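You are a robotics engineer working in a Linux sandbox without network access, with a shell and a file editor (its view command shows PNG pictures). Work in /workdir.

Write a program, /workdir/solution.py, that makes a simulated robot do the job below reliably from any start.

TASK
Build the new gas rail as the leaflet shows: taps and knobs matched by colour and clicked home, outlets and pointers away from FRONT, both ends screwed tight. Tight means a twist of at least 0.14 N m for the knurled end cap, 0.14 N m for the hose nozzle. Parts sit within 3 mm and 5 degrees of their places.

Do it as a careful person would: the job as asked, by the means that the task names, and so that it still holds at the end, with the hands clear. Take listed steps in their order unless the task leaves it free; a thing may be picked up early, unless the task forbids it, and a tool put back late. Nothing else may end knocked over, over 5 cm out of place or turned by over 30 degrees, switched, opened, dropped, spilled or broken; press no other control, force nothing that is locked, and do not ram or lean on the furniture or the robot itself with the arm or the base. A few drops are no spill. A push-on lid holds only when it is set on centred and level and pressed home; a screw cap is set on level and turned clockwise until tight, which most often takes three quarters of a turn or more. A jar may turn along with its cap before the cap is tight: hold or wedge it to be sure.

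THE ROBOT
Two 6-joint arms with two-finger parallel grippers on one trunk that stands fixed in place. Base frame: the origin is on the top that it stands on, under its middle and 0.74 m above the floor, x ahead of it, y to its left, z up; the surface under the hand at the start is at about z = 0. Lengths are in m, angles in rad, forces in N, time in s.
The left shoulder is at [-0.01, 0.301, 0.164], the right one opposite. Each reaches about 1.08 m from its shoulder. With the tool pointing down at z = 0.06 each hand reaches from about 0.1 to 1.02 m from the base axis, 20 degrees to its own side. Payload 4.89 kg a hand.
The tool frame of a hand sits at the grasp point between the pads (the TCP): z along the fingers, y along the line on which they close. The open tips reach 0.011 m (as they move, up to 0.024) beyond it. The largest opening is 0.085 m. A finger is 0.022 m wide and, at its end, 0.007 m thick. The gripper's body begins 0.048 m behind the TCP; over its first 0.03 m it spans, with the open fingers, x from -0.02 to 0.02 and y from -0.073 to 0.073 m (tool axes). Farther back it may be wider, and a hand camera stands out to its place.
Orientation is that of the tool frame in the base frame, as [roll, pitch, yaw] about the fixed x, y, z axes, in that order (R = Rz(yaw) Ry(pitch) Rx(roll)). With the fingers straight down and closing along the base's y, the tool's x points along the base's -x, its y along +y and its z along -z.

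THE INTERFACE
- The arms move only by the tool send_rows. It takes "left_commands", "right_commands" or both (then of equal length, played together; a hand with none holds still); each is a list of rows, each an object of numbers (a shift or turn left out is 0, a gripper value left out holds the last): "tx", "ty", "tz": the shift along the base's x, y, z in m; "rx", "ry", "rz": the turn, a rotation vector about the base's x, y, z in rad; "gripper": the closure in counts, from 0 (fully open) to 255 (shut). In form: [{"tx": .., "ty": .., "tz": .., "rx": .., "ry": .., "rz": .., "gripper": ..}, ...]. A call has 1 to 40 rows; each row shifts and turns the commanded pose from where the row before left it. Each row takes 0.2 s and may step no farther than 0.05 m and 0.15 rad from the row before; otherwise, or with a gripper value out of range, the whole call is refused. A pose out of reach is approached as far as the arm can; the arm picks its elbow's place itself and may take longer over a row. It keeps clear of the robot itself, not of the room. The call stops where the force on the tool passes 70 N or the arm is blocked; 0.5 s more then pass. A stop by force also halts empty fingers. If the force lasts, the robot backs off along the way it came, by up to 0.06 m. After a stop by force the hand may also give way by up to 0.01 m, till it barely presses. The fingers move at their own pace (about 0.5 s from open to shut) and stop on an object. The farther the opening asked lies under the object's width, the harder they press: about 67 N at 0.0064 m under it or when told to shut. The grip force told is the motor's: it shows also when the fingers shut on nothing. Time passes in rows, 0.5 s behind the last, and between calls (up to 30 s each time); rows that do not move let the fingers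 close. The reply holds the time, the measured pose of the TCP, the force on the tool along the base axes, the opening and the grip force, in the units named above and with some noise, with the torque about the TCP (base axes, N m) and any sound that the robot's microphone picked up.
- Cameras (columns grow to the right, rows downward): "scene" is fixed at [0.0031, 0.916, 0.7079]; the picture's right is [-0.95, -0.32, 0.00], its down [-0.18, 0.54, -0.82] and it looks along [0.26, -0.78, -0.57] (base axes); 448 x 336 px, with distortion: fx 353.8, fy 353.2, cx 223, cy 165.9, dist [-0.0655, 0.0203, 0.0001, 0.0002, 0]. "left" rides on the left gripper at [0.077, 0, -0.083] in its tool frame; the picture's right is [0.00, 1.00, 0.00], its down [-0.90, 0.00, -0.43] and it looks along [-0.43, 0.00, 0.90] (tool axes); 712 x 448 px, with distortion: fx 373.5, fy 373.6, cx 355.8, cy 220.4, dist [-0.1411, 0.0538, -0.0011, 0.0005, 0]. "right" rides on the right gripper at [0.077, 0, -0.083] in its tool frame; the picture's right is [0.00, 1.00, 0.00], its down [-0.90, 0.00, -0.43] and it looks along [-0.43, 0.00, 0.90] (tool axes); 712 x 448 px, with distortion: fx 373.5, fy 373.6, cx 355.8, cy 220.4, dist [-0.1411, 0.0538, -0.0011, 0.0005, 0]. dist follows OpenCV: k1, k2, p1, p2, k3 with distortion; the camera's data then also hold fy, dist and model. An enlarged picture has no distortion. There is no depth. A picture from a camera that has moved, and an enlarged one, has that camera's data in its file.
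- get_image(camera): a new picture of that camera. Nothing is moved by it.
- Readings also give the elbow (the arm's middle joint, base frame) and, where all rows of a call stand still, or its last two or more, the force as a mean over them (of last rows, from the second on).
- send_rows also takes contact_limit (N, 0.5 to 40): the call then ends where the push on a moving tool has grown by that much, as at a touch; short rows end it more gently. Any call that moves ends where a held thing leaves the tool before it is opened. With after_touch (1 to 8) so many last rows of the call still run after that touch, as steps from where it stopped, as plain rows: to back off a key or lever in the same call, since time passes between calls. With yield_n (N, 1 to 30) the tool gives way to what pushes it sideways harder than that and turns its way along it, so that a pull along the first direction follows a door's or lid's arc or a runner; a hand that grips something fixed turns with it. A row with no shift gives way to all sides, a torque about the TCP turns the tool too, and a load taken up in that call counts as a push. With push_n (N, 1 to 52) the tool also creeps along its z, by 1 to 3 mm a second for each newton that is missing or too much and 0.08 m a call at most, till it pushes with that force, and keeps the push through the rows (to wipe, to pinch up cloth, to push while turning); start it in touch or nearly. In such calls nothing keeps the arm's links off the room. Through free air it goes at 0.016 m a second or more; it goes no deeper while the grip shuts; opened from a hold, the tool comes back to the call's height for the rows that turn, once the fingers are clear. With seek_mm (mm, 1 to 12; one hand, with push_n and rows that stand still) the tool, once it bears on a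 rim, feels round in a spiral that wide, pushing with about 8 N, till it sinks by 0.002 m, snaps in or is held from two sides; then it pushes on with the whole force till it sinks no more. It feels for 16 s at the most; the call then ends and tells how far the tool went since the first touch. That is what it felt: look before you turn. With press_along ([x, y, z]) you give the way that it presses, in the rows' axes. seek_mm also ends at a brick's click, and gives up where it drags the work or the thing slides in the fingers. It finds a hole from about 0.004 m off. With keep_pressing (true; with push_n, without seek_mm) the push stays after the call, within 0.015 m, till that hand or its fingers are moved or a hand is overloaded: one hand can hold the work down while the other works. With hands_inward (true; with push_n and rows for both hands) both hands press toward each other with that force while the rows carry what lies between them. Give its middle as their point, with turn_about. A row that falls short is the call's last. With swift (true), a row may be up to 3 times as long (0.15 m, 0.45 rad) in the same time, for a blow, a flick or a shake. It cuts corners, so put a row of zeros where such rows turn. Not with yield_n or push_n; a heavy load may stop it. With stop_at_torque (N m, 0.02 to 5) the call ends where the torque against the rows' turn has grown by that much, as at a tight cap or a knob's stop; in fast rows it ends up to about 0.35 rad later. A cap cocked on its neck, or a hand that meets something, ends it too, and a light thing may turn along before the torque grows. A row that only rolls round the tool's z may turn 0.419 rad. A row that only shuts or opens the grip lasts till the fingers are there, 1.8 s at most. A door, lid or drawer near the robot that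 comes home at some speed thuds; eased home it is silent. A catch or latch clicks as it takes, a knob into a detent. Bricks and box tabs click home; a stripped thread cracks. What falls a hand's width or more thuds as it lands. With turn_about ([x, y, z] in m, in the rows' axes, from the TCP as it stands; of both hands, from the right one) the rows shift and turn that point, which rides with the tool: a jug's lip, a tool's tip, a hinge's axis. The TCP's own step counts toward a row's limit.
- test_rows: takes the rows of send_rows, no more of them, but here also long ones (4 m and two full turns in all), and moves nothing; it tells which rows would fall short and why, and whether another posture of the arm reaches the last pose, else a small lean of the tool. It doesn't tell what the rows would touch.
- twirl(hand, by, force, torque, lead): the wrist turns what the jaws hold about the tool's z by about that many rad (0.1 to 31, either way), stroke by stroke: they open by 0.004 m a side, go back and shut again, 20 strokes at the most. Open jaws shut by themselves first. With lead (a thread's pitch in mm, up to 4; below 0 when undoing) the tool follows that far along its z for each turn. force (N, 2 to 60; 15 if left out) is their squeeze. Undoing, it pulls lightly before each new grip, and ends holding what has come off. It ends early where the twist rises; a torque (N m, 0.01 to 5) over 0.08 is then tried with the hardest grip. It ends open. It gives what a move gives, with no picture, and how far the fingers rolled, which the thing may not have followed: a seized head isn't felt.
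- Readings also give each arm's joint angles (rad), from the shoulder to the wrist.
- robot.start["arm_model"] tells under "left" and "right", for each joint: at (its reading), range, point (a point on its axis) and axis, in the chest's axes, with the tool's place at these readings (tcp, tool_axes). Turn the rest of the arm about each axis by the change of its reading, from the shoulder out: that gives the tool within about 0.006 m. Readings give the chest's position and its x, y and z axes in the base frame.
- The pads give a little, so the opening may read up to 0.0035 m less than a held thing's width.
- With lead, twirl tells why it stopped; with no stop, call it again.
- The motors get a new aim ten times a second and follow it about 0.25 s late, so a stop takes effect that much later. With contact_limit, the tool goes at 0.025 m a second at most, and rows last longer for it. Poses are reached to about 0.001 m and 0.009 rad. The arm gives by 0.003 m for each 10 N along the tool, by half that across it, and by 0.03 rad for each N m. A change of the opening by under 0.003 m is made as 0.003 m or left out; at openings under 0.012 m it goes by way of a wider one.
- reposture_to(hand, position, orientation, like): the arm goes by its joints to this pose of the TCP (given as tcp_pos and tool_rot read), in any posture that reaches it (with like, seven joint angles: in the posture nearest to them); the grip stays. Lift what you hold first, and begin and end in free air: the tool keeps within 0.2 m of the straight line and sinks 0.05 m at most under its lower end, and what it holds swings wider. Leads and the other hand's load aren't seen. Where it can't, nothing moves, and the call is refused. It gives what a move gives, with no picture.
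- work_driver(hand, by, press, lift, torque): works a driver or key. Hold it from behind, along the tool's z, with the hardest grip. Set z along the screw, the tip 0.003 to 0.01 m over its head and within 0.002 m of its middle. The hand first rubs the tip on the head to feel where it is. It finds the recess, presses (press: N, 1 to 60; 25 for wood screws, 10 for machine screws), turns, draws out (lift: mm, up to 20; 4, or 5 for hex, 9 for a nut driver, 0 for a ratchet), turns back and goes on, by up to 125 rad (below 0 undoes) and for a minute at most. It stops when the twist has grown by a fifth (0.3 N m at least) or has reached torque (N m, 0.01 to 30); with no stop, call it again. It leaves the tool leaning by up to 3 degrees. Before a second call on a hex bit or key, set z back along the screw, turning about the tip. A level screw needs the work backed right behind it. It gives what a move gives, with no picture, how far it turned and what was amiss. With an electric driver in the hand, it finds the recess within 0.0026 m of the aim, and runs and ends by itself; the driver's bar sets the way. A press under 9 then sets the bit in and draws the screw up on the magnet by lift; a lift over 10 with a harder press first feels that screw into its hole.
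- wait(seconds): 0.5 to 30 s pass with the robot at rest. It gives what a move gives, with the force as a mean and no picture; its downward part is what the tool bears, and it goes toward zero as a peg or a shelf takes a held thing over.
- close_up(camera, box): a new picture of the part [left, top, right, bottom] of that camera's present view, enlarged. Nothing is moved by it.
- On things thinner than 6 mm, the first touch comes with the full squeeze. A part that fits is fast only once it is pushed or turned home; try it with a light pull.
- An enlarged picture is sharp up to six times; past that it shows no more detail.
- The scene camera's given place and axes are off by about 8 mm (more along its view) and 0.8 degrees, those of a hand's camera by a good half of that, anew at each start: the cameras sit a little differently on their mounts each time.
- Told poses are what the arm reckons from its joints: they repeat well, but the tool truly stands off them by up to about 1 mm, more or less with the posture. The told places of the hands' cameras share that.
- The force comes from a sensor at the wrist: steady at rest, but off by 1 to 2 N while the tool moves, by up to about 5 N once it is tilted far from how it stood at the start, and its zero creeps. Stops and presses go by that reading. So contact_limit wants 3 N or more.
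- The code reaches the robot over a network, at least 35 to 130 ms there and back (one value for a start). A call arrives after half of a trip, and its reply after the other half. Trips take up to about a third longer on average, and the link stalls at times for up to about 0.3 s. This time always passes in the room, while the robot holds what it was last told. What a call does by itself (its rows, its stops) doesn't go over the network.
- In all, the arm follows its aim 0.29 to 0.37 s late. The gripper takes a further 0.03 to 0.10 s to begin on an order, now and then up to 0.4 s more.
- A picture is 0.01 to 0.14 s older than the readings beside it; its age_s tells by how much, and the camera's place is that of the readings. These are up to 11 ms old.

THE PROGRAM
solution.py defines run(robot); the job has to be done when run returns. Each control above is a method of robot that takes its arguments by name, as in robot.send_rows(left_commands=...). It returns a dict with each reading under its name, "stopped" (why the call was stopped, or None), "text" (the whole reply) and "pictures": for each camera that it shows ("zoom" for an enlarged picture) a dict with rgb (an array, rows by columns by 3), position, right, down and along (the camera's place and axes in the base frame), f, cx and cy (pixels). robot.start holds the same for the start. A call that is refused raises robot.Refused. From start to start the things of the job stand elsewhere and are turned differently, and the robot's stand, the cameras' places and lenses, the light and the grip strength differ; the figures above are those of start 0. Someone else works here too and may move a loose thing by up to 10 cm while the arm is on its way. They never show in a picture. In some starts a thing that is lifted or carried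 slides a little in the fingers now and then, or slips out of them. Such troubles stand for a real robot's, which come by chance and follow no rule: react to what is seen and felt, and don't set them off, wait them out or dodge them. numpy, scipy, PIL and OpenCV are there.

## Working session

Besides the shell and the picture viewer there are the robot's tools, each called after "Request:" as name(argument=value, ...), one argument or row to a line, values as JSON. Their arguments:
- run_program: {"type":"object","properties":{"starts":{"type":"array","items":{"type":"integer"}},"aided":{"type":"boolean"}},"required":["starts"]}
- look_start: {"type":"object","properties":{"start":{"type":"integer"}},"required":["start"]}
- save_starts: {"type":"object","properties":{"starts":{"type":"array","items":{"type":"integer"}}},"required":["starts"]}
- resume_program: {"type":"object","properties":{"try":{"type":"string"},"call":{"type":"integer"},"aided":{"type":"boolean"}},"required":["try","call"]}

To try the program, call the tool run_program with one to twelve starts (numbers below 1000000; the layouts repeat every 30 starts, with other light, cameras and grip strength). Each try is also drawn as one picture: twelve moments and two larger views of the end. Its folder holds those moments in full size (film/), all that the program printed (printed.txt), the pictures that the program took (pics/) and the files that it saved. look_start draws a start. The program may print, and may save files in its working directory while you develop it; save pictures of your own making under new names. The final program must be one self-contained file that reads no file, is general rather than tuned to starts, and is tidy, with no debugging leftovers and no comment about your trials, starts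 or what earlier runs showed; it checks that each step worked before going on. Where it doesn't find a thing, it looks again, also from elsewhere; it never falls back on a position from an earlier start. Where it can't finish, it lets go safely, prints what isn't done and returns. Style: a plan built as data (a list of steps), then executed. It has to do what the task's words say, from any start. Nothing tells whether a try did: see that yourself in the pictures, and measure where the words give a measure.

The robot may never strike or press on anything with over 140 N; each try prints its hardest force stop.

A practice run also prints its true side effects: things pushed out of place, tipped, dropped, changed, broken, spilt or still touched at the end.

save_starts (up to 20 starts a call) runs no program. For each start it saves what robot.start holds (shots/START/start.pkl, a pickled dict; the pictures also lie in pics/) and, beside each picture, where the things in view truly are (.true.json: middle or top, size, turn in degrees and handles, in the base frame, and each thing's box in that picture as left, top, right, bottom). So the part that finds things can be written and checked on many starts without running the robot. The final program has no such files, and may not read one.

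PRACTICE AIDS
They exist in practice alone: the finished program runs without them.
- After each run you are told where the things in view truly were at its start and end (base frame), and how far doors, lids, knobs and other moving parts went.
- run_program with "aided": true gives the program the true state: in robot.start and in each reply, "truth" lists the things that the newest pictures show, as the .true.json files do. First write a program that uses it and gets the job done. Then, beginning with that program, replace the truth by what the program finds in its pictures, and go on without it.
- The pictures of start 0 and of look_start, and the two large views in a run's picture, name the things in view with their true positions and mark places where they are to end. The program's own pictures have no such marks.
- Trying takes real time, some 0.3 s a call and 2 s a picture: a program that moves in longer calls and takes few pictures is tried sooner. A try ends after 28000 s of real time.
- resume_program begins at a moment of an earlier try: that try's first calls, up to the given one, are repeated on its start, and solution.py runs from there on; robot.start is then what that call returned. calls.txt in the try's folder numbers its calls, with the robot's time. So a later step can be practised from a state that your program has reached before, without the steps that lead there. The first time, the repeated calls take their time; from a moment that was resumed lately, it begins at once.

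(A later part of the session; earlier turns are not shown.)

Request:
run_program(
  starts=[31,34,35,39,42,44,47,51],
  aided=true,
)

```text
start 31: the program ran to its end; ended at 972 s after 741 calls; force stops 0; side effects: none; picture: runs/021_start31/film.png
truly, at the start (base frame, m): ignition switch middle [0.397, -0.102, 0.018], turned -145.0 degrees; ignition switch middle [0.196, -0.121, 0.018], turned -171.0 degrees; ignition switch middle [0.114, -0.259, 0.006], turned 111.0 degrees; small gas tap middle [0.392, 0.288, 0.047], turned 0.0 degrees; small control knob middle [0.392, -0.29, 0.025], turned -70.0 degrees; medium gas tap middle [0.312, 0.288, 0.047], turned 0.0 degrees; medium control knob middle [0.299, -0.307, 0.025], turned 168.0 degrees; large gas tap middle [0.232, 0.288, 0.047], turned 0.0 degrees; large control knob middle [0.232, -0.29, 0.025], turned -80.0 degrees; knurled end cap middle [0.34, 0.374, 0.023], turned 139.0 degrees; hose nozzle middle [0.399, 0.173, 0.026], turned -32.0 degrees; new gas manifold middle [0.322, 0.03, 0.051], turned -90.0 degrees; gas rail work board middle [0.322, 0.03, 0.014], turned -90.0 degrees; wok hob leaflet middle [0.591, -0.205, 0.133], turned -90.0 degrees; gas rail leaflet middle [0.593, 0.277, 0.133], turned -90.0 degrees; orange t-shirt middle [0.318, -0.478, 0.036], its own corners (two of the hem, then the upper outer ends) [[0.322, -0.557, 0.005], [0.314, -0.485, 0.005], [0.416, -0.429, 0.005], [0.241, -0.533, 0.005]], the middle of its top edge [0.341, -0.394, 0.009], 21% lying open
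truly, at the end (base frame, m): ignition switch middle [0.321, 0.105, 0.114], turned -127.0 degrees; ignition switch middle [0.322, 0.03, 0.114], turned -156.0 degrees; ignition switch middle [0.322, -0.045, 0.114], turned -165.0 degrees; small gas tap middle [0.329, 0.105, 0.103], turned -90.0 degrees; small control knob middle [0.321, 0.105, 0.135], turned -90.0 degrees; medium gas tap middle [0.329, 0.03, 0.103], turned -90.0 degrees; medium control knob middle [0.321, 0.03, 0.135], turned -90.0 degrees; large gas tap middle [0.329, -0.045, 0.103], turned -90.0 degrees; large control knob middle [0.321, -0.045, 0.135], turned -90.0 degrees; knurled end cap middle [0.321, 0.17, 0.085], turned 79.0 degrees; hose nozzle middle [0.322, -0.11, 0.099], turned 135.0 degrees
463 Setback: the ignition switch slipped out of the fingers
586 Setback: the ignition switch slipped out of the fingers
675 Setback: the blue knob slipped out of the fingers
780 Setback: the green knob slipped out of the fingers
877 Setback: the white knob slipped out of the fingers
972 The gas rail is built.

start 34: the program ran to its end; ended at 1048 s after 806 calls; force stops 0; side effects: none; picture: runs/021_start34/film.png
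truly, at the start (base frame, m): ignition switch middle [0.506, -0.098, 0.018], turned 90.0 degrees; ignition switch middle [0.315, -0.148, 0.018], turned 89.0 degrees; small gas tap middle [0.442, 0.338, 0.047], turned 0.0 degrees; small control knob middle [0.442, -0.24, 0.025], turned -70.0 degrees; medium gas tap middle [0.362, 0.338, 0.047], turned 0.0 degrees; medium control knob middle [0.362, -0.24, 0.025], turned -125.0 degrees; large gas tap middle [0.282, 0.338, 0.047], turned 0.0 degrees; large control knob middle [0.263, -0.252, 0.025], turned -78.0 degrees; knurled end cap middle [0.443, 0.252, 0.023], turned -14.0 degrees; hose nozzle middle [0.367, 0.449, 0.026], turned 121.0 degrees; new gas manifold middle [0.372, 0.08, 0.051], turned -90.0 degrees; gas rail leaflet middle [0.649, 0.312, 0.133], turned -89.0 degrees; wok hob leaflet middle [0.641, -0.155, 0.133], turned -90.0 degrees; gas rail work board middle [0.372, 0.08, 0.014], turned -90.0 degrees; orange t-shirt middle [0.368, -0.428, 0.036], its own corners (two of the hem, then the upper outer ends) [[0.372, -0.507, 0.005], [0.364, -0.435, 0.005], [0.466, -0.379, 0.005], [0.291, -0.483, 0.005]], the middle of its top edge [0.391, -0.344, 0.009], 21% lying open; washing basket middle [0.377, -0.431, 0.04], turned 0.0 degrees
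truly, at the end (base frame, m): ignition switch middle [0.371, 0.005, 0.114], turned 138.0 degrees; ignition switch middle [0.372, 0.155, 0.114], turned -73.0 degrees; ignition switch middle [0.372, 0.08, 0.114], turned 124.0 degrees; small gas tap middle [0.38, 0.155, 0.103], turned -90.0 degrees; small control knob middle [0.372, 0.155, 0.135], turned -90.0 degrees; medium gas tap middle [0.38, 0.08, 0.103], turned -90.0 degrees; medium control knob middle [0.372, 0.08, 0.135], turned -90.0 degrees; large gas tap middle [0.38, 0.005, 0.103], turned -90.0 degrees; large control knob middle [0.372, 0.005, 0.135], turned -90.0 degrees; knurled end cap middle [0.372, 0.22, 0.085], turned -29.0 degrees; hose nozzle middle [0.372, -0.06, 0.099], turned -116.0 degrees
439 Setback: the ignition switch slipped out of the fingers
592 Setback: the ignition switch slipped out of the fingers
677 Setback: the blue knob slipped out of the fingers
786 Setback: the green knob slipped out of the fingers
883 Setback: the white knob slipped out of the fingers
1048 The gas rail is built.

start 35: the program ran to its end; ended at 1103 s after 812 calls; force stops 0; side effects: none; picture: runs/021_start35/film.png
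truly, at the start (base frame, m): ignition switch middle [0.502, -0.067, 0.018], turned 178.0 degrees; ignition switch middle [0.337, -0.175, 0.018], turned -26.0 degrees; ignition switch middle [0.208, -0.21, 0.013], turned 103.0 degrees; small gas tap middle [0.442, 0.288, 0.047], turned 0.0 degrees; small control knob middle [0.46, -0.288, 0.025], turned -10.0 degrees; medium gas tap middle [0.362, 0.288, 0.047], turned 0.0 degrees; medium control knob middle [0.362, -0.29, 0.025], turned -125.0 degrees; large gas tap middle [0.282, 0.288, 0.047], turned 0.0 degrees; large control knob middle [0.282, -0.29, 0.025], turned -80.0 degrees; knurled end cap middle [0.483, 0.173, 0.023], turned -106.0 degrees; hose nozzle middle [0.476, 0.394, 0.026], turned 152.0 degrees; gas rail leaflet middle [0.641, 0.265, 0.133], turned -90.0 degrees; orange t-shirt middle [0.368, -0.478, 0.036], its own corners (two of the hem, then the upper outer ends) [[0.372, -0.557, 0.005], [0.364, -0.485, 0.005], [0.466, -0.429, 0.005], [0.291, -0.533, 0.005]], the middle of its top edge [0.391, -0.394, 0.009], 21% lying open; washing basket middle [0.377, -0.481, 0.04], turned 0.0 degrees; wok hob leaflet middle [0.641, -0.205, 0.133], turned -90.0 degrees; new gas manifold middle [0.372, 0.03, 0.051], turned -90.0 degrees
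truly, at the end (base frame, m): ignition switch middle [0.372, 0.03, 0.114], turned 178.0 degrees; ignition switch middle [0.372, 0.105, 0.114], turned 32.0 degrees; ignition switch middle [0.372, -0.045, 0.114], turned 152.0 degrees; small gas tap middle [0.38, 0.105, 0.103], turned -90.0 degrees; small control knob middle [0.372, 0.105, 0.135], turned -90.0 degrees; medium gas tap middle [0.38, 0.03, 0.103], turned -89.0 degrees; medium control knob middle [0.372, 0.03, 0.135], turned -90.0 degrees; large gas tap middle [0.38, -0.045, 0.103], turned -90.0 degrees; large control knob middle [0.372, -0.045, 0.135], turned -90.0 degrees; knurled end cap middle [0.372, 0.17, 0.085], turned -95.0 degrees; hose nozzle middle [0.372, -0.11, 0.099], turned 127.0 degrees
107 Setback: the hose nozzle slipped out of the fingers
277 Setback: the end cap slipped out of the fingers
544 Setback: the ignition switch slipped out of the fingers
707 Setback: the blue knob slipped out of the fingers
812 Setback: the green knob slipped out of the fingers
928 Setback: the green knob slipped out of the fingers
1025 Setback: the white knob slipped out of the fingers
1103 The gas rail is built.

start 39: the program ran to its end; ended at 961 s after 716 calls; force stops 0; side effects: none; picture: runs/021_start39/film.png
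truly, at the start (base frame, m): ignition switch middle [0.455, -0.272, 0.018], turned 15.0 degrees; ignition switch middle [0.249, -0.207, 0.018], turned 67.0 degrees; ignition switch middle [0.14, -0.199, 0.006], turned 85.0 degrees; small gas tap middle [0.392, 0.238, 0.047], turned 0.0 degrees; small control knob middle [0.392, -0.34, 0.025], turned -70.0 degrees; medium gas tap middle [0.312, 0.238, 0.047], turned 0.0 degrees; medium control knob middle [0.312, -0.34, 0.025], turned -125.0 degrees; large gas tap middle [0.232, 0.238, 0.047], turned 0.0 degrees; large control knob middle [0.232, -0.34, 0.025], turned -80.0 degrees; knurled end cap middle [0.45, 0.319, 0.023], turned -112.0 degrees; hose nozzle middle [0.42, 0.075, 0.026], turned 159.0 degrees; orange t-shirt middle [0.318, -0.528, 0.036], its own corners (two of the hem, then the upper outer ends) [[0.322, -0.607, 0.005], [0.314, -0.535, 0.005], [0.416, -0.479, 0.005], [0.241, -0.583, 0.005]], the middle of its top edge [0.341, -0.444, 0.009], 21% lying open; washing basket middle [0.327, -0.531, 0.04], turned 0.0 degrees; new gas manifold middle [0.322, -0.02, 0.051], turned -90.0 degrees; gas rail work board middle [0.322, -0.02, 0.014], turned -90.0 degrees; wok hob leaflet middle [0.591, -0.255, 0.133], turned -90.0 degrees
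truly, at the end (base frame, m): ignition switch middle [0.321, -0.02, 0.114], turned 33.0 degrees; ignition switch middle [0.321, -0.095, 0.114], turned 71.0 degrees; ignition switch middle [0.321, 0.054, 0.114], turned 100.0 degrees; small gas tap middle [0.329, 0.055, 0.103], turned -89.0 degrees; small control knob middle [0.321, 0.055, 0.135], turned -90.0 degrees; medium gas tap middle [0.33, -0.02, 0.103], turned -89.0 degrees; medium control knob middle [0.322, -0.02, 0.135], turned -90.0 degrees; large gas tap middle [0.33, -0.095, 0.103], turned -90.0 degrees; large control knob middle [0.322, -0.095, 0.135], turned -90.0 degrees; knurled end cap middle [0.321, 0.12, 0.085], turned -147.0 degrees; hose nozzle middle [0.322, -0.16, 0.099], turned -72.0 degrees
215 Setback: the end cap slipped out of the fingers
495 Setback: the ignition switch slipped out of the fingers
693 Setback: the blue knob slipped out of the fingers
786 Setback: the green knob slipped out of the fingers
880 Setback: the white knob slipped out of the fingers
961 The gas rail is built.

start 42: the program ran to its end; ended at 1205 s after 832 calls; force stops 0; side effects: none; picture: runs/021_start42/film.png
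truly, at the start (base frame, m): ignition switch middle [0.461, 0.118, 0.018], turned 122.0 degrees; ignition switch middle [0.299, -0.117, 0.018], turned -104.0 degrees; ignition switch middle [0.252, -0.225, 0.018], turned -123.0 degrees; small gas tap middle [0.442, 0.288, 0.047], turned 0.0 degrees; small control knob middle [0.442, -0.29, 0.025], turned -70.0 degrees; medium gas tap middle [0.362, 0.288, 0.047], turned 0.0 degrees; medium control knob middle [0.362, -0.29, 0.025], turned -125.0 degrees; large gas tap middle [0.282, 0.288, 0.047], turned 0.0 degrees; large control knob middle [0.282, -0.29, 0.025], turned -80.0 degrees; knurled end cap middle [0.41, 0.232, 0.023], turned 8.0 degrees; hose nozzle middle [0.491, 0.209, 0.026], turned -123.0 degrees; wok hob leaflet middle [0.641, -0.205, 0.133], turned -90.0 degrees; orange t-shirt middle [0.368, -0.478, 0.036], its own corners (two of the hem, then the upper outer ends) [[0.372, -0.557, 0.005], [0.364, -0.485, 0.005], [0.466, -0.429, 0.005], [0.291, -0.533, 0.005]], the middle of its top edge [0.391, -0.394, 0.009], 21% lying open; gas rail leaflet middle [0.641, 0.265, 0.133], turned -90.0 degrees; washing basket middle [0.377, -0.481, 0.04], turned 0.0 degrees; new gas manifold middle [0.372, 0.03, 0.051], turned -90.0 degrees
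truly, at the end (base frame, m): ignition switch middle [0.372, 0.105, 0.114], turned 139.0 degrees; ignition switch middle [0.372, -0.045, 0.114], turned -89.0 degrees; ignition switch middle [0.372, 0.03, 0.114], turned -94.0 degrees; small gas tap middle [0.38, 0.105, 0.103], turned -90.0 degrees; small control knob middle [0.372, 0.105, 0.135], turned -90.0 degrees; medium gas tap middle [0.38, 0.03, 0.103], turned -90.0 degrees; medium control knob middle [0.372, 0.03, 0.135], turned -90.0 degrees; large gas tap middle [0.38, -0.045, 0.103], turned -90.0 degrees; large control knob middle [0.066, -0.319, 0.014], turned -131.0 degrees; knurled end cap middle [0.372, 0.17, 0.085], turned 12.0 degrees; hose nozzle middle [0.372, -0.11, 0.099], turned 29.0 degrees
537 Setback: the blue knob slipped out of the fingers
608 Setback: the blue knob slipped out of the fingers
703 Setback: the fingers did not close on the green knob
768 Setback: the green knob slipped out of the fingers
849 Setback: the green knob slipped out of the fingers
1030 Setback: the white knob slipped out of the fingers
1061 Setback: there is no way to take the white knob
1086 Setback: there is no way to take the white knob
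1112 Setback: there is no way to take the white knob
1137 Setback: there is no way to take the white knob
1162 Setback: there is no way to take the white knob
1186 Setback: there is no way to take the white knob
1205 Not done: click on the white knob

start 44: the program ran to its end; ended at 1236 s after 885 calls; force stops 0; side effects: none; picture: runs/021_start44/film.png
truly, at the start (base frame, m): ignition switch middle [0.434, -0.086, 0.018], turned 32.0 degrees; ignition switch middle [0.294, -0.275, 0.018], turned 27.0 degrees; ignition switch middle [0.178, -0.256, 0.018], turned -67.0 degrees; small gas tap middle [0.392, 0.238, 0.047], turned 0.0 degrees; small control knob middle [0.392, -0.34, 0.025], turned -70.0 degrees; medium gas tap middle [0.312, 0.238, 0.047], turned 0.0 degrees; medium control knob middle [0.327, -0.341, 0.025], turned 43.0 degrees; large gas tap middle [0.232, 0.238, 0.047], turned 0.0 degrees; large control knob middle [0.232, -0.34, 0.025], turned -80.0 degrees; knurled end cap middle [0.441, 0.347, 0.023], turned -23.0 degrees; hose nozzle middle [0.398, 0.293, 0.026], turned 62.0 degrees; checked tea towel middle [0.355, 0.52, 0.021], its own corners [[0.211, 0.52, 0.001], [0.367, 0.456, 0.001], [0.453, 0.585, 0.001], [0.318, 0.563, 0.004]], 22% lying open; gas rail leaflet middle [0.591, 0.215, 0.133], turned -90.0 degrees; orange t-shirt middle [0.318, -0.528, 0.036], its own corners (two of the hem, then the upper outer ends) [[0.322, -0.607, 0.005], [0.314, -0.535, 0.005], [0.416, -0.479, 0.005], [0.241, -0.583, 0.005]], the middle of its top edge [0.341, -0.444, 0.009], 21% lying open; washing basket middle [0.327, -0.531, 0.04], turned 0.0 degrees; red tape gun middle [0.237, 0.715, 0.029], turned 0.0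 degrees
truly, at the end (base frame, m): ignition switch middle [0.322, -0.019, 0.114], turned 47.0 degrees; ignition switch middle [0.322, 0.055, 0.114], turned -6.0 degrees; small gas tap middle [0.33, 0.055, 0.103], turned -90.0 degrees; small control knob middle [0.322, 0.055, 0.135], turned -90.0 degrees; medium gas tap middle [0.33, -0.02, 0.103], turned -90.0 degrees; medium control knob middle [0.322, -0.02, 0.135], turned -90.0 degrees; large gas tap middle [0.33, -0.095, 0.103], turned -90.0 degrees; large control knob middle [0.322, -0.095, 0.135], turned -90.0 degrees; knurled end cap middle [0.322, 0.12, 0.085], turned -65.0 degrees; hose nozzle middle [0.322, -0.16, 0.099], turned -105.0 degrees
147 Setback: the hose nozzle slipped out of the fingers
546 Setback: the ignition switch slipped out of the fingers
682 Setback: the ignition switch slipped out of the fingers
814 Setback: the blue knob slipped out of the fingers
913 Setback: the green knob slipped out of the fingers
1152 Setback: the white knob slipped out of the fingers
1236 The gas rail is built.

start 47: the program ran to its end; ended at 1965 s after 1304 calls; force stops 0; side effects: rail knob large on the floor; picture: runs/021_start47/film.png
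truly, at the start (base frame, m): ignition switch middle [0.465, 0.173, 0.018], turned 4.0 degrees; ignition switch middle [0.242, -0.032, 0.018], turned 38.0 degrees; ignition switch middle [0.16, -0.219, 0.006], turned 132.0 degrees; small gas tap middle [0.442, 0.388, 0.047], turned 0.0 degrees; small control knob middle [0.442, -0.19, 0.025], turned -70.0 degrees; medium gas tap middle [0.362, 0.388, 0.047], turned 0.0 degrees; medium control knob middle [0.348, -0.185, 0.025], turned 7.0 degrees; large gas tap middle [0.282, 0.388, 0.047], turned 0.0 degrees; large control knob middle [0.282, -0.19, 0.025], turned -80.0 degrees; knurled end cap middle [0.418, 0.332, 0.023], turned 156.0 degrees; hose nozzle middle [0.474, 0.303, 0.026], turned -88.0 degrees; gas rail leaflet middle [0.648, 0.374, 0.133], turned -89.0 degrees; orange t-shirt middle [0.368, -0.378, 0.036], its own corners (two of the hem, then the upper outer ends) [[0.372, -0.457, 0.005], [0.364, -0.385, 0.005], [0.466, -0.329, 0.005], [0.291, -0.433, 0.005]], the middle of its top edge [0.391, -0.294, 0.009], 21% lying open; washing basket middle [0.377, -0.381, 0.04], turned 0.0 degrees; wok hob leaflet middle [0.641, -0.105, 0.133], turned -90.0 degrees; new gas manifold middle [0.372, 0.13, 0.051], turned -90.0 degrees
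truly, at the end (base frame, m): ignition switch middle [0.372, 0.205, 0.114], turned 48.0 degrees; ignition switch middle [0.371, 0.131, 0.114], turned 39.0 degrees; ignition switch middle [0.371, 0.055, 0.114], turned 103.0 degrees; small gas tap middle [0.38, 0.206, 0.103], turned -90.0 degrees; small control knob middle [0.372, 0.206, 0.135], turned -90.0 degrees; medium gas tap middle [0.38, 0.131, 0.103], turned -90.0 degrees; medium control knob middle [0.372, 0.131, 0.135], turned -90.0 degrees; large gas tap middle [0.38, 0.056, 0.103], turned -91.0 degrees; knurled end cap middle [0.372, 0.271, 0.085], turned 158.0 degrees; hose nozzle middle [0.372, -0.009, 0.099], turned 82.0 degrees; gas rail leaflet middle [0.648, 0.374, 0.133], turned -89.0 degrees; new gas manifold middle [0.372, 0.131, 0.051], turned -90.0 degrees; gas rail work board middle [0.372, 0.13, 0.014], turned -90.0 degrees; wok hob leaflet middle [0.641, -0.105, 0.133], turned -90.0 degrees
454 Setback: the ignition switch slipped out of the fingers
578 Setback: the blue knob slipped out of the fingers
681 Setback: the green knob slipped out of the fingers
728 Setback: the fingers did not close on the green knob
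831 Setback: the white knob slipped out of the fingers
1208 Setback: no white knob is to be seen
1535 Setback: no white knob is to be seen
1878 Setback: no white knob is to be seen
ABORT

start 51: the program ran to its end; ended at 892 s after 469 calls; force stops 0; side effects: none; picture: runs/021_start51/film.png
truly, at the start (base frame, m): ignition switch middle [0.415, -0.046, 0.018], turned -50.0 degrees; ignition switch middle [0.229, -0.218, 0.018], turned 11.0 degrees; ignition switch middle [0.177, -0.32, 0.018], turned 96.0 degrees; small gas tap middle [0.392, 0.188, 0.047], turned 0.0 degrees; small control knob middle [0.404, -0.385, 0.025], turned -98.0 degrees; medium gas tap middle [0.312, 0.188, 0.047], turned 0.0 degrees; medium control knob middle [0.312, -0.39, 0.025], turned -125.0 degrees; large gas tap middle [0.232, 0.188, 0.047], turned 0.0 degrees; large control knob middle [0.232, -0.39, 0.025], turned -80.0 degrees; knurled end cap middle [0.221, 0.312, 0.023], turned -107.0 degrees; hose nozzle middle [0.442, 0.216, 0.026], turned -33.0 degrees; new gas manifold middle [0.322, -0.07, 0.051], turned -90.0 degrees; orange t-shirt middle [0.318, -0.578, 0.036], its own corners (two of the hem, then the upper outer ends) [[0.323, -0.657, 0.005], [0.314, -0.585, 0.005], [0.416, -0.529, 0.005], [0.241, -0.633, 0.005]], the middle of its top edge [0.341, -0.494, 0.009], 21% lying open; washing basket middle [0.327, -0.581, 0.04], turned 0.0 degrees; gas rail work board middle [0.322, -0.07, 0.014], turned -90.0 degrees; gas rail leaflet middle [0.591, 0.165, 0.133], turned -90.0 degrees
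truly, at the end (base frame, m): ignition switch middle [0.415, -0.046, 0.018], turned -50.0 degrees; ignition switch middle [0.229, -0.218, 0.018], turned 11.0 degrees; ignition switch middle [0.177, -0.32, 0.018], turned 96.0 degrees; small gas tap middle [0.392, 0.188, 0.047], turned 0.0 degrees; small control knob middle [0.404, -0.385, 0.025], turned -98.0 degrees; medium gas tap middle [0.312, 0.188, 0.047], turned 0.0 degrees; medium control knob middle [0.312, -0.39, 0.025], turned -125.0 degrees; large gas tap middle [0.232, 0.188, 0.047], turned 0.0 degrees; large control knob middle [0.232, -0.39, 0.025], turned -80.0 degrees; knurled end cap middle [0.311, 0.108, 0.023], turned 119.0 degrees; hose nozzle middle [0.322, -0.21, 0.099], turned 74.0 degrees
10 Setback: the right hand did not get to its place (stopped in row 21 (right hand): the arm was blocked; the commanded pose is now the measured one)
247 Setback: the end cap slipped out of the fingers
424 Setback: the end cap is not where it was seen
598 Setback: there is no way to take the end cap
680 Setback: there is no way to take the end cap
731 Setback: there is no way to take the end cap
825 Setback: there is no way to take the end cap
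862 Setback: there is no way to take the end cap
892 Not done: screw on the end cap; click in the blue tap; click in the green tap; click in the white tap; set a switch on the blue tap; set a switch on the green tap; set a switch on the white tap; click on the blue knob; click on the green knob; click on the white knob
```

```bash
cd /workdir; ls runs | tail -20; cat mk.sh; wc -l src/*.py; python rep.py 021 2>&1 | tail -120
```

```text
019_start29
019_start32
019_start43
019_start49
020_start29
020_start33
020_start36
020_start38
020_start41
020_start46
020_start53
020_start54
021_start31
021_start34
021_start35
021_start39
021_start42
021_start44
021_start47
021_start51
cat /workdir/src/p*.py > /workdir/main.py
   14 src/p0_head.py
  140 src/p1_geometry.py
  211 src/p2_shapes.py
  439 src/p3_vision.py
  204 src/p4_arms.py
  119 src/p5_grips.py
  521 src/p6_job.py
   47 src/p7_plan.py
 1695 total
   596.6 #478    STUDY blue knob 0.72 [449.8  61.6  19.6] tilt1 z>96 x>6 o077 o078 o079 TRUE small contro [ 0.2 -0.6  5.4] y-83.0 t0 16.9s
   676.5 #527    !! DROP green knob [387.5 -77.5 175.7]
   680.9 #531  !! Setback: the green knob slipped out of the fingers
   691.3 #543   FIT examine green knob 0.01 d [0.  0.  2.2] [ 0.  -0.5 -0.2] o088 | put_on green knob
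   700.4 #552    STUDY green knob 0.74 [387.1 -79.1  19.8] tilt0 z>55 x>60 o089 o090 o091 TRUE medium contr [-0.1 -0.9  5.2] y-31.0 t0 17.6s
   728.0 #561  !! Setback: the fingers did not close on the green knob
   740.2 #573   FIT examine green knob 0.01 d [-0.4  0.1  1.1] [-0.1  0.  -1. ] o096 | put_on green knob
   749.3 #582    STUDY green knob 0.72 [442.9 -72.2  19.8] tilt0 z>-155 x>57 o097 o098 o099 TRUE medium contr [-0.9 -0.8  5.2] y-35.0 t0 19.0s
   826.7 #631    !! DROP white knob [368.6  15.9 191.5]
   831.0 #635  !! Setback: the white knob slipped out of the fingers
   842.3 #645   FIT examine white knob 0.03 d [-0.   0.2  1.9] [ 0.  -0.4 -0.8] o106 | put_on white knob
   864.7 #667    STUDY white knob 0.05 [ 578.1 -191.    21.6] tilt87 z>3 x>-162 o112 o113 o114 JUNK 13.6s
   864.7 #667    STUDY white knob 0.11 [524.2 -85.7  29.2] tilt89 z>-0 x>93 o115 o116 o117 JUNK 15.7s
   908.6 #683    STUDY white knob 0.09 [ 267.6 -276.3   35. ] tilt90 z>91 x>-25 o122 o123 o124 JUNK 19.0s
   908.6 #683    STUDY white knob 0.09 [ 241.2 -264.9   33.9] tilt90 z>-89 x>145 o125 o126 o127 JUNK 18.8s
   947.5 #692    STUDY white knob 0.08 [ 400.  -275.5   31.9] tilt92 z>-86 x>-12 o128 o129 o130 JUNK 16.5s
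   947.5 #692    STUDY white knob 0.06 [ 386.6 -270.3   30.3] tilt83 z>-73 x>-9 o131 o132 o133 JUNK 16.1s
   993.4 #708    STUDY white knob 0.17 [ 574.3 -257.7   48.2] tilt38 z>154 x>-145 o136 o137 o138 JUNK 15.3s
   993.4 #708    STUDY white knob 0.19 [ 544.4 -252.5   23. ] tilt62 z>-0 x>175 o139 o140 o141 JUNK 15.7s
   1036.0 #720    STUDY white knob 0.16 [ 532.7 -241.7   80.7] tilt99 z>-8 x>95 o142 o143 o144 JUNK 15.9s
   1036.0 #720    STUDY white knob 0.14 [ 526.1 -222.3   35.1] tilt118 z>180 x>-180 o145 o146 o147 JUNK 14.2s
   1101.3 #751    STUDY white knob 0.21 [376.3  19.6  47.9] tilt88 z>-179 x>-36 o157 o158 o159 JUNK 13.6s
   1101.3 #751    STUDY white knob 0.13 [388.2   8.   44.7] tilt89 z>-176 x>0 o160 o161 o162 JUNK 14.2s
   1164.9 #789    STUDY white knob 0.20 [ 97.  480.8  23. ] tilt83 z>-124 x>41 o181 o182 JUNK 10.3s
   1164.9 #789    STUDY white knob 0.21 [107.4 473.8  21.6] tilt77 z>-133 x>37 o183 o184 JUNK 9.3s
   1208.3 #833  !! Setback: no white knob is to be seen
   1228.4 #852   FIT examine white knob 0.03 d [-0.   0.1  2. ] [-0.2 -0.2 -1.7] o232 | put_on white knob
   1263.0 #900    STUDY white knob 0.21 [ 97.2 480.1  23.1] tilt83 z>-125 x>34 o265 o266 JUNK 9.0s
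   1263.0 #900    STUDY white knob 0.21 [ 97.2 480.1  23.3] tilt83 z>-125 x>34 o267 o268 JUNK 8.6s
   1316.7 #945    STUDY white knob 0.18 [127.8 426.4  24.4] tilt90 z>-178 x>81 o290 o291 o292 JUNK 14.0s
   1316.7 #945    STUDY white knob 0.18 [127.7 427.1  24.2] tilt90 z>-177 x>-87 o293 o294 o295 JUNK 13.5s
   1367.3 #962    STUDY white knob 0.11 [ 573.9 -183.9   22.4] tilt108 z>-144 x>-142 o297 o298 o299 JUNK 12.5s
   1367.3 #962    STUDY white knob 0.09 [519.  -90.4  29.7] tilt90 z>180 x>-90 o300 o301 o302 JUNK 13.6s
   1415.2 #985    STUDY white knob 0.21 [ 571.4 -288.4   22.6] tilt58 z>4 x>-175 o309 o310 o311 JUNK 16.4s
   1415.2 #985    STUDY white knob 0.16 [ 544.7 -252.2   22.3] tilt62 z>-0 x>177 o312 o313 o314 JUNK 15.3s
   1457.4 #997    STUDY white knob 0.31 [ 571.6 -148.9   22.8] tilt61 z>-13 x>166 o315 o316 o317 JUNK 14.5s
   1457.4 #997    STUDY white knob 0.10 [ 535.6 -211.    29.5] tilt90 z>1 x>92 o318 o319 o320 JUNK 14.0s
   1500.2 #1013    STUDY white knob 0.08 [ 389.7 -268.5   33.1] tilt81 z>-69 x>9 o325 o326 o327 JUNK 14.4s
   1500.2 #1013    STUDY white knob 0.08 [ 387.2 -267.8   31.6] tilt80 z>-69 x>7 o328 o329 o330 JUNK 13.6s
   1534.6 #1023  !! Setback: no white knob is to be seen
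   1543.5 #1033   FIT examine white knob 0.03 d [0.1 0.2 0.9] [-0.1 -0.2 -0.9] o338 | put_on white knob
   1560.5 #1051    STUDY white knob 0.16 [ 571.  -254.4   57.3] tilt107 z>-52 x>-155 o343 o344 o345 JUNK 13.2s
   1560.5 #1051    STUDY white knob 0.18 [ 544.7 -252.1   22.1] tilt62 z>-0 x>175 o346 o347 o348 JUNK 13.0s
   1603.3 #1071    STUDY white knob 0.09 [ 272.  -275.7   34.4] tilt90 z>90 x>-141 o353 o354 o355 JUNK 12.7s
   1603.3 #1071    STUDY white knob 0.09 [ 258.8 -264.2   34. ] tilt90 z>-89 x>161 o356 o357 o358 JUNK 13.2s
   1637.7 #1080    STUDY white knob 0.06 [ 387.5 -268.4   32.7] tilt81 z>-69 x>5 o359 o360 o361 JUNK 12.8s
   1637.7 #1080    STUDY white knob 0.06 [ 387.5 -268.4   32.7] tilt81 z>-69 x>5 o362 o363 o364 JUNK 13.9s
   1680.3 #1096    STUDY white knob 0.07 [ 579.5 -160.6   62.5] tilt94 z>-87 x>-1 o367 o368 o369 JUNK 13.0s
   1680.3 #1096    STUDY white knob 0.13 [ 525.2 -218.7   36.5] tilt118 z>180 x>-179 o370 o371 o372 JUNK 12.3s
   1725.8 #1117    STUDY white knob 0.10 [ 572.1 -183.    23.2] tilt109 z>-142 x>-148 o377 o378 o379 JUNK 12.9s
   1725.8 #1117    STUDY white knob 0.09 [520.4 -86.6  28. ] tilt90 z>-180 x>-89 o380 o381 o382 JUNK 14.7s
   1782.5 #1142    STUDY white knob 0.21 [374.4  20.8  46.1] tilt93 z>-179 x>132 o389 o390 o391 JUNK 13.6s
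   1782.5 #1142    STUDY white knob 0.11 [381.4 -13.2  46.8] tilt84 z>106 x>-38 o392 o393 o394 JUNK 14.8s
   1834.6 #1171    STUDY white knob 0.18 [103.6 476.2  21.5] tilt79 z>-129 x>44 o411 o412 JUNK 10.0s
   1834.6 #1171    STUDY white knob 0.23 [ 97.1 479.5  22. ] tilt84 z>-124 x>39 o413 o414 JUNK 9.6s
   1877.5 #1215  !! Setback: no white knob is to be seen
   1897.6 #1234   FIT examine white knob 0.02 d [-0.   0.1  2.3] [-0.1 -0.  -1.4] o462 | put_on white knob
   1932.4 #1284    STUDY white knob 0.24 [ 62.  494.8  24.2] tilt74 z>-90 x>91 o497 o498 JUNK 10.0s
   1932.4 #1284    STUDY white knob 0.24 [ 61.9 494.9  24.6] tilt74 z>-90 x>90 o499 o500 JUNK 9.9s
   1964.9 #1304  !! ABORT
   1964.9 #1304  !! cpu 901
   junk [(0.23, 'end cap', 'o010')] oracle 38 seek ['642.3 insert blue knob', '795.7 insert green knob']
===== 021_start51
   10.0 #4  !! Setback: the right hand did not get to its place (stopped in row 21 (right hand): the arm was blocked; the commanded pose is now the measured one)
   91.2 #86   GRIP hose nozzle left cost 4.5 lean 20 slant 70 open 27 tool [461.  206.9  42.9] hold [27.3 -0.  28.4] [-0.94, -0.0, -0.34] stopover 288 2.7s
   110.6 #90   GRIP hose nozzle left cost 4.2 lean 20 slant 70 open 27 tool [458.7 207.8  45.6] hold [23.3 -0.  29.9] [-0.94, -0.0, -0.34] stopover 288 1.4s
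   242.5 #179    !! DROP end cap [311.4 143.  127.9]
   246.8 #183  !! Setback: the end cap slipped out of the fingers
   251.0 #188    ID end cap 0.34 [311.4 108.4  24.4] tilt174 z>-138 x>-60 1 o052 TRUE knurled end  [-0.4 -0.4 -1.4] y119.0 t180 0.5s
   259.5 #200   FIT examine end cap 0.03 d [-0.2 -0.1 -2.9] [ 0.2 -0.3  0.2] o061 | put_on end cap
   268.3 #209    STUDY end cap 0.27 [314.1 111.   25.3] tilt153 z>82 x>89 o062 o063 o064 TRUE knurled end  [-3.1 -3.  -2.3] y119.0 t180 14.2s
   268.3 #209    STUDY end cap 0.27 [314.1 111.   25.2] tilt154 z>82 x>89 o065 o066 o067 TRUE knurled end  [-3.1 -3.  -2.2] y119.0 t180 14.0s
   299.2 #217    ID end cap 0.42 [311.8 108.5  23.3] tilt179 z>20 x>-62 1 o072 TRUE knurled end  [-0.8 -0.5 -0.3] y119.0 t180 0.4s
   299.2 #222   GRIP end cap right cost 9.2 lean 40 slant 139 open 42 tool [315.5 121.8  39.9] hold [ 0.1 -0.  21.6] [0.65, -0.0, 0.76] stopover 48 11.8s
   321.1 #225   ID end cap 0.29 [311.7 110.3  23.8] tilt177 z>-91 x>-62 1 o077 TRUE knurled end  [-0.7 -2.3 -0.8] y119.0 t180 0.5s
   332.5 #234    STUDY end cap 0.26 [314.1 110.6  26.2] tilt151 z>83 x>81 o078 o079 o080 TRUE knurled end  [-3.1 -2.6 -3.2] y119.0 t180 13.2s
   332.5 #234    STUDY end cap 0.27 [312.9 110.8  25. ] tilt154 z>88 x>88 o081 o082 o083 TRUE knurled end  [-1.9 -2.8 -2. ] y119.0 t180 13.6s
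   332.5 #235   GRIP end cap right cost 9.4 lean 40 slant 143 open 42 tool [315.5 123.6  40.3] hold [ 0.1 -0.  21.6] [0.6, -0.0, 0.8] stopover 48 6.0s
   368.0 #238   ID end cap 0.31 [311.7 110.4  23.7] tilt177 z>-97 x>-61 1 o084 TRUE knurled end  [-0.7 -2.4 -0.7] y119.0 t180 0.6s
   379.4 #247    STUDY end cap 0.27 [314.1 110.9  24.9] tilt155 z>80 x>89 o085 o086 o087 TRUE knurled end  [-3.1 -2.9 -1.9] y119.0 t180 13.9s
   379.4 #247    STUDY end cap 0.28 [314.1 110.9  24.9] tilt155 z>80 x>89 o088 o089 o090 TRUE knurled end  [-3.1 -2.9 -1.9] y119.0 t180 13.7s
   379.4 #248   GRIP end cap right cost 10.6 lean 30 slant 152 open 34 tool [306.6 120.7  43.7] hold [ 0.   0.  23.1] [0.46, 0.0, 0.89] stopover 48 6.6s
   423.7 #260    STUDY end cap 0.25 [312.7 110.2  25.6] tilt155 z>90 x>89 o092 o093 o094 TRUE knurled end  [-1.7 -2.2 -2.6] y119.0 t180 14.5s
   423.7 #260    STUDY end cap 0.28 [312.8 110.4  25. ] tilt155 z>87 x>89 o095 o096 o097 TRUE knurled end  [-1.8 -2.4 -2. ] y119.0 t180 14.1s
   423.7 #260  !! Setback: the end cap is not where it was seen
   464.9 #277   FIT examine end cap 0.01 d [-0.  -0.  -0.4] [ 0.1 -0.8 -0.2] o108 | put_on end cap
   474.1 #286    STUDY end cap 0.54 [312.7 109.   22.4] tilt175 z>33 x>-64 o109 o110 o111 TRUE knurled end  [-1.7 -1.   0.6] y119.0 t180 16.1s
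   474.1 #287   GRIP end cap right cost 9.8 lean 30 slant 146 open 42 tool [315.3 119.4  41.1] hold [ 0.1  0.  21.6] [0.55, 0.0, 0.83] stopover 48 13.7s
   509.5 #290   FIT look_again end cap 0.27 d [-1.5 -0.3  0.1] [-1.9  1.4 -0.5] o112 | study [313.2 108.5  24.1] end cap
   520.5 #299    STUDY end cap 0.50 [312.7 108.9  22.2] tilt175 z>29 x>-62 o113 o114 o115 TRUE knurled end  [-1.7 -0.9  0.8] y119.0 t180 16.5s
   520.5 #300   GRIP end cap right cost 9.7 lean 30 slant 147 open 42 tool [314.9 119.5  40.9] hold [ 0.1  0.  21.6] [0.55, -0.0, 0.84] stopover 48 6.7s
   549.1 #303   FIT look_again end cap 0.22 d [-1.4 -0.4  0.1] [-1.8  1.6 -0.5] o116 | study [312.7 109.   22.4] end cap
   560.0 #312    STUDY end cap 0.57 [312.3 107.9  22.6] tilt177 z>-41 x>-64 o117 o118 o119 TRUE knurled end  [-1.3  0.1  0.4] y119.0 t180 15.7s
   560.0 #313   GRIP end cap right cost 8.8 lean 40 slant 142 open 42 tool [309.  121.3  39.1] hold [ 0.1 -0.  21.6] [0.61, -0.0, 0.79] stopover 48 7.0s
   587.7 #316   FIT look_again end cap 0.26 d [-0.9  1.2 -0.1] [-0.7  0.8 -0.3] o120 | study [312.7 108.9  22.2] end cap
   598.3 #325    STUDY end cap 0.39 [316.3 107.8  24.5] tilt153 z>-7 x>-8 o121 o122 o123 TRUE knurled end  [-5.3  0.2 -1.5] y119.0 t180 15.1s
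   598.3 #325  !! Setback: there is no way to take the end cap
   626.6 #343   FIT examine end cap 0.01 d [-0.2  0.  -2.8] [-0.1 -0.3 -0.1] o135 | put_on end cap
   635.6 #352    STUDY end cap 0.50 [312.1 108.   22.4] tilt177 z>-41 x>166 o136 o137 o138 TRUE knurled end  [-1.1  0.   0.6] y119.0 t180 15.9s
   635.6 #353   GRIP end cap right cost 9.1 lean 40 slant 142 open 42 tool [307.8 121.1  38.9] hold [ 0.1 -0.  21.6] [0.61, -0.0, 0.79] stopover 48 14.8s
   670.4 #356   FIT look_again end cap 0.28 d [-1.1  0.8  0.1] [-0.2 -0.4  0.1] o139 | study [313.2 108.6  24.1] end cap
   680.5 #365    STUDY end cap 0.26 [313.  110.6  24.9] tilt154 z>87 x>89 o140 o141 o142 TRUE knurled end  [-2.  -2.6 -1.9] y119.0 t180 16.3s
   680.5 #365    STUDY end cap 0.33 [316.2 107.7  24.2] tilt155 z>-4 x>-38 o143 o144 o145 TRUE knurled end  [-5.2  0.3 -1.2] y119.0 t180 15.7s
   680.5 #365  !! Setback: there is no way to take the end cap
   722.0 #382   FIT examine end cap 0.01 d [ 0.  -0.  -0.1] [ 0.  -0.4  0. ] o156 | put_on end cap
   730.9 #391    STUDY end cap 0.22 [312.8 110.7  25.7] tilt154 z>93 x>89 o157 o158 o159 TRUE knurled end  [-1.8 -2.7 -2.7] y119.0 t180 17.7s
   730.9 #391    STUDY end cap 0.27 [314.3 111.   25.4] tilt153 z>83 x>82 o160 o161 o162 TRUE knurled end  [-3.3 -3.  -2.4] y119.0 t180 18.7s
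   730.9 #391  !! Setback: there is no way to take the end cap
   770.9 #406   FIT examine end cap 0.01 d [ 0.  -0.   0.2] [ 0.  -0.3 -0.1] o171 | put_on end cap
   780.0 #415    STUDY end cap 0.52 [312.2 107.9  22.1] tilt177 z>-42 x>-60 o172 o173 o174 TRUE knurled end  [-1.2  0.1  0.9] y119.0 t180 16.6s
   780.0 #416   GRIP end cap right cost 9.0 lean 40 slant 142 open 42 tool [308.  122.1  39.8] hold [ 0.1  0.  23.1] [0.61, 0.0, 0.79] stopover 48 15.4s
   814.9 #419   FIT look_again end cap 0.31 d [-0.6  0.9 -0. ] [-0.9 -0.  -0.5] o175 | study [312.8 107.6  24.1] end cap
   825.2 #428    STUDY end cap 0.34 [316.6 108.   24.1] tilt153 z>-12 x>-14 o176 o177 o178 TRUE knurled end  [-5.6 -0.  -1.1] y119.0 t180 16.6s
   825.2 #428  !! Setback: there is no way to take the end cap
   853.0 #445   FIT examine end cap 0.01 d [ 0.  -0.   0.1] [-0.1 -0.3  0.1] o189 | put_on end cap
   861.8 #454    STUDY end cap 0.34 [316.3 108.1  24.2] tilt153 z>-13 x>-21 o190 o191 o192 TRUE knurled end  [-5.3 -0.1 -1.2] y119.0 t180 15.4s
   861.8 #454  !! Setback: there is no way to take the end cap
   892.2 #469  !! Not done: screw on the end cap; click in the blue tap; click in the green tap; click in the white tap; set a switch on the blue tap; set a switch on the gr
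   892.2 #469  !! cpu 512
   junk [(0.26, 'end cap', 'o147'), (0.24, 'end cap', 'o180'), (0.24, 'end cap', 'o163'), (0.23, 'end cap', 'o010')] oracle 2 seek []
```

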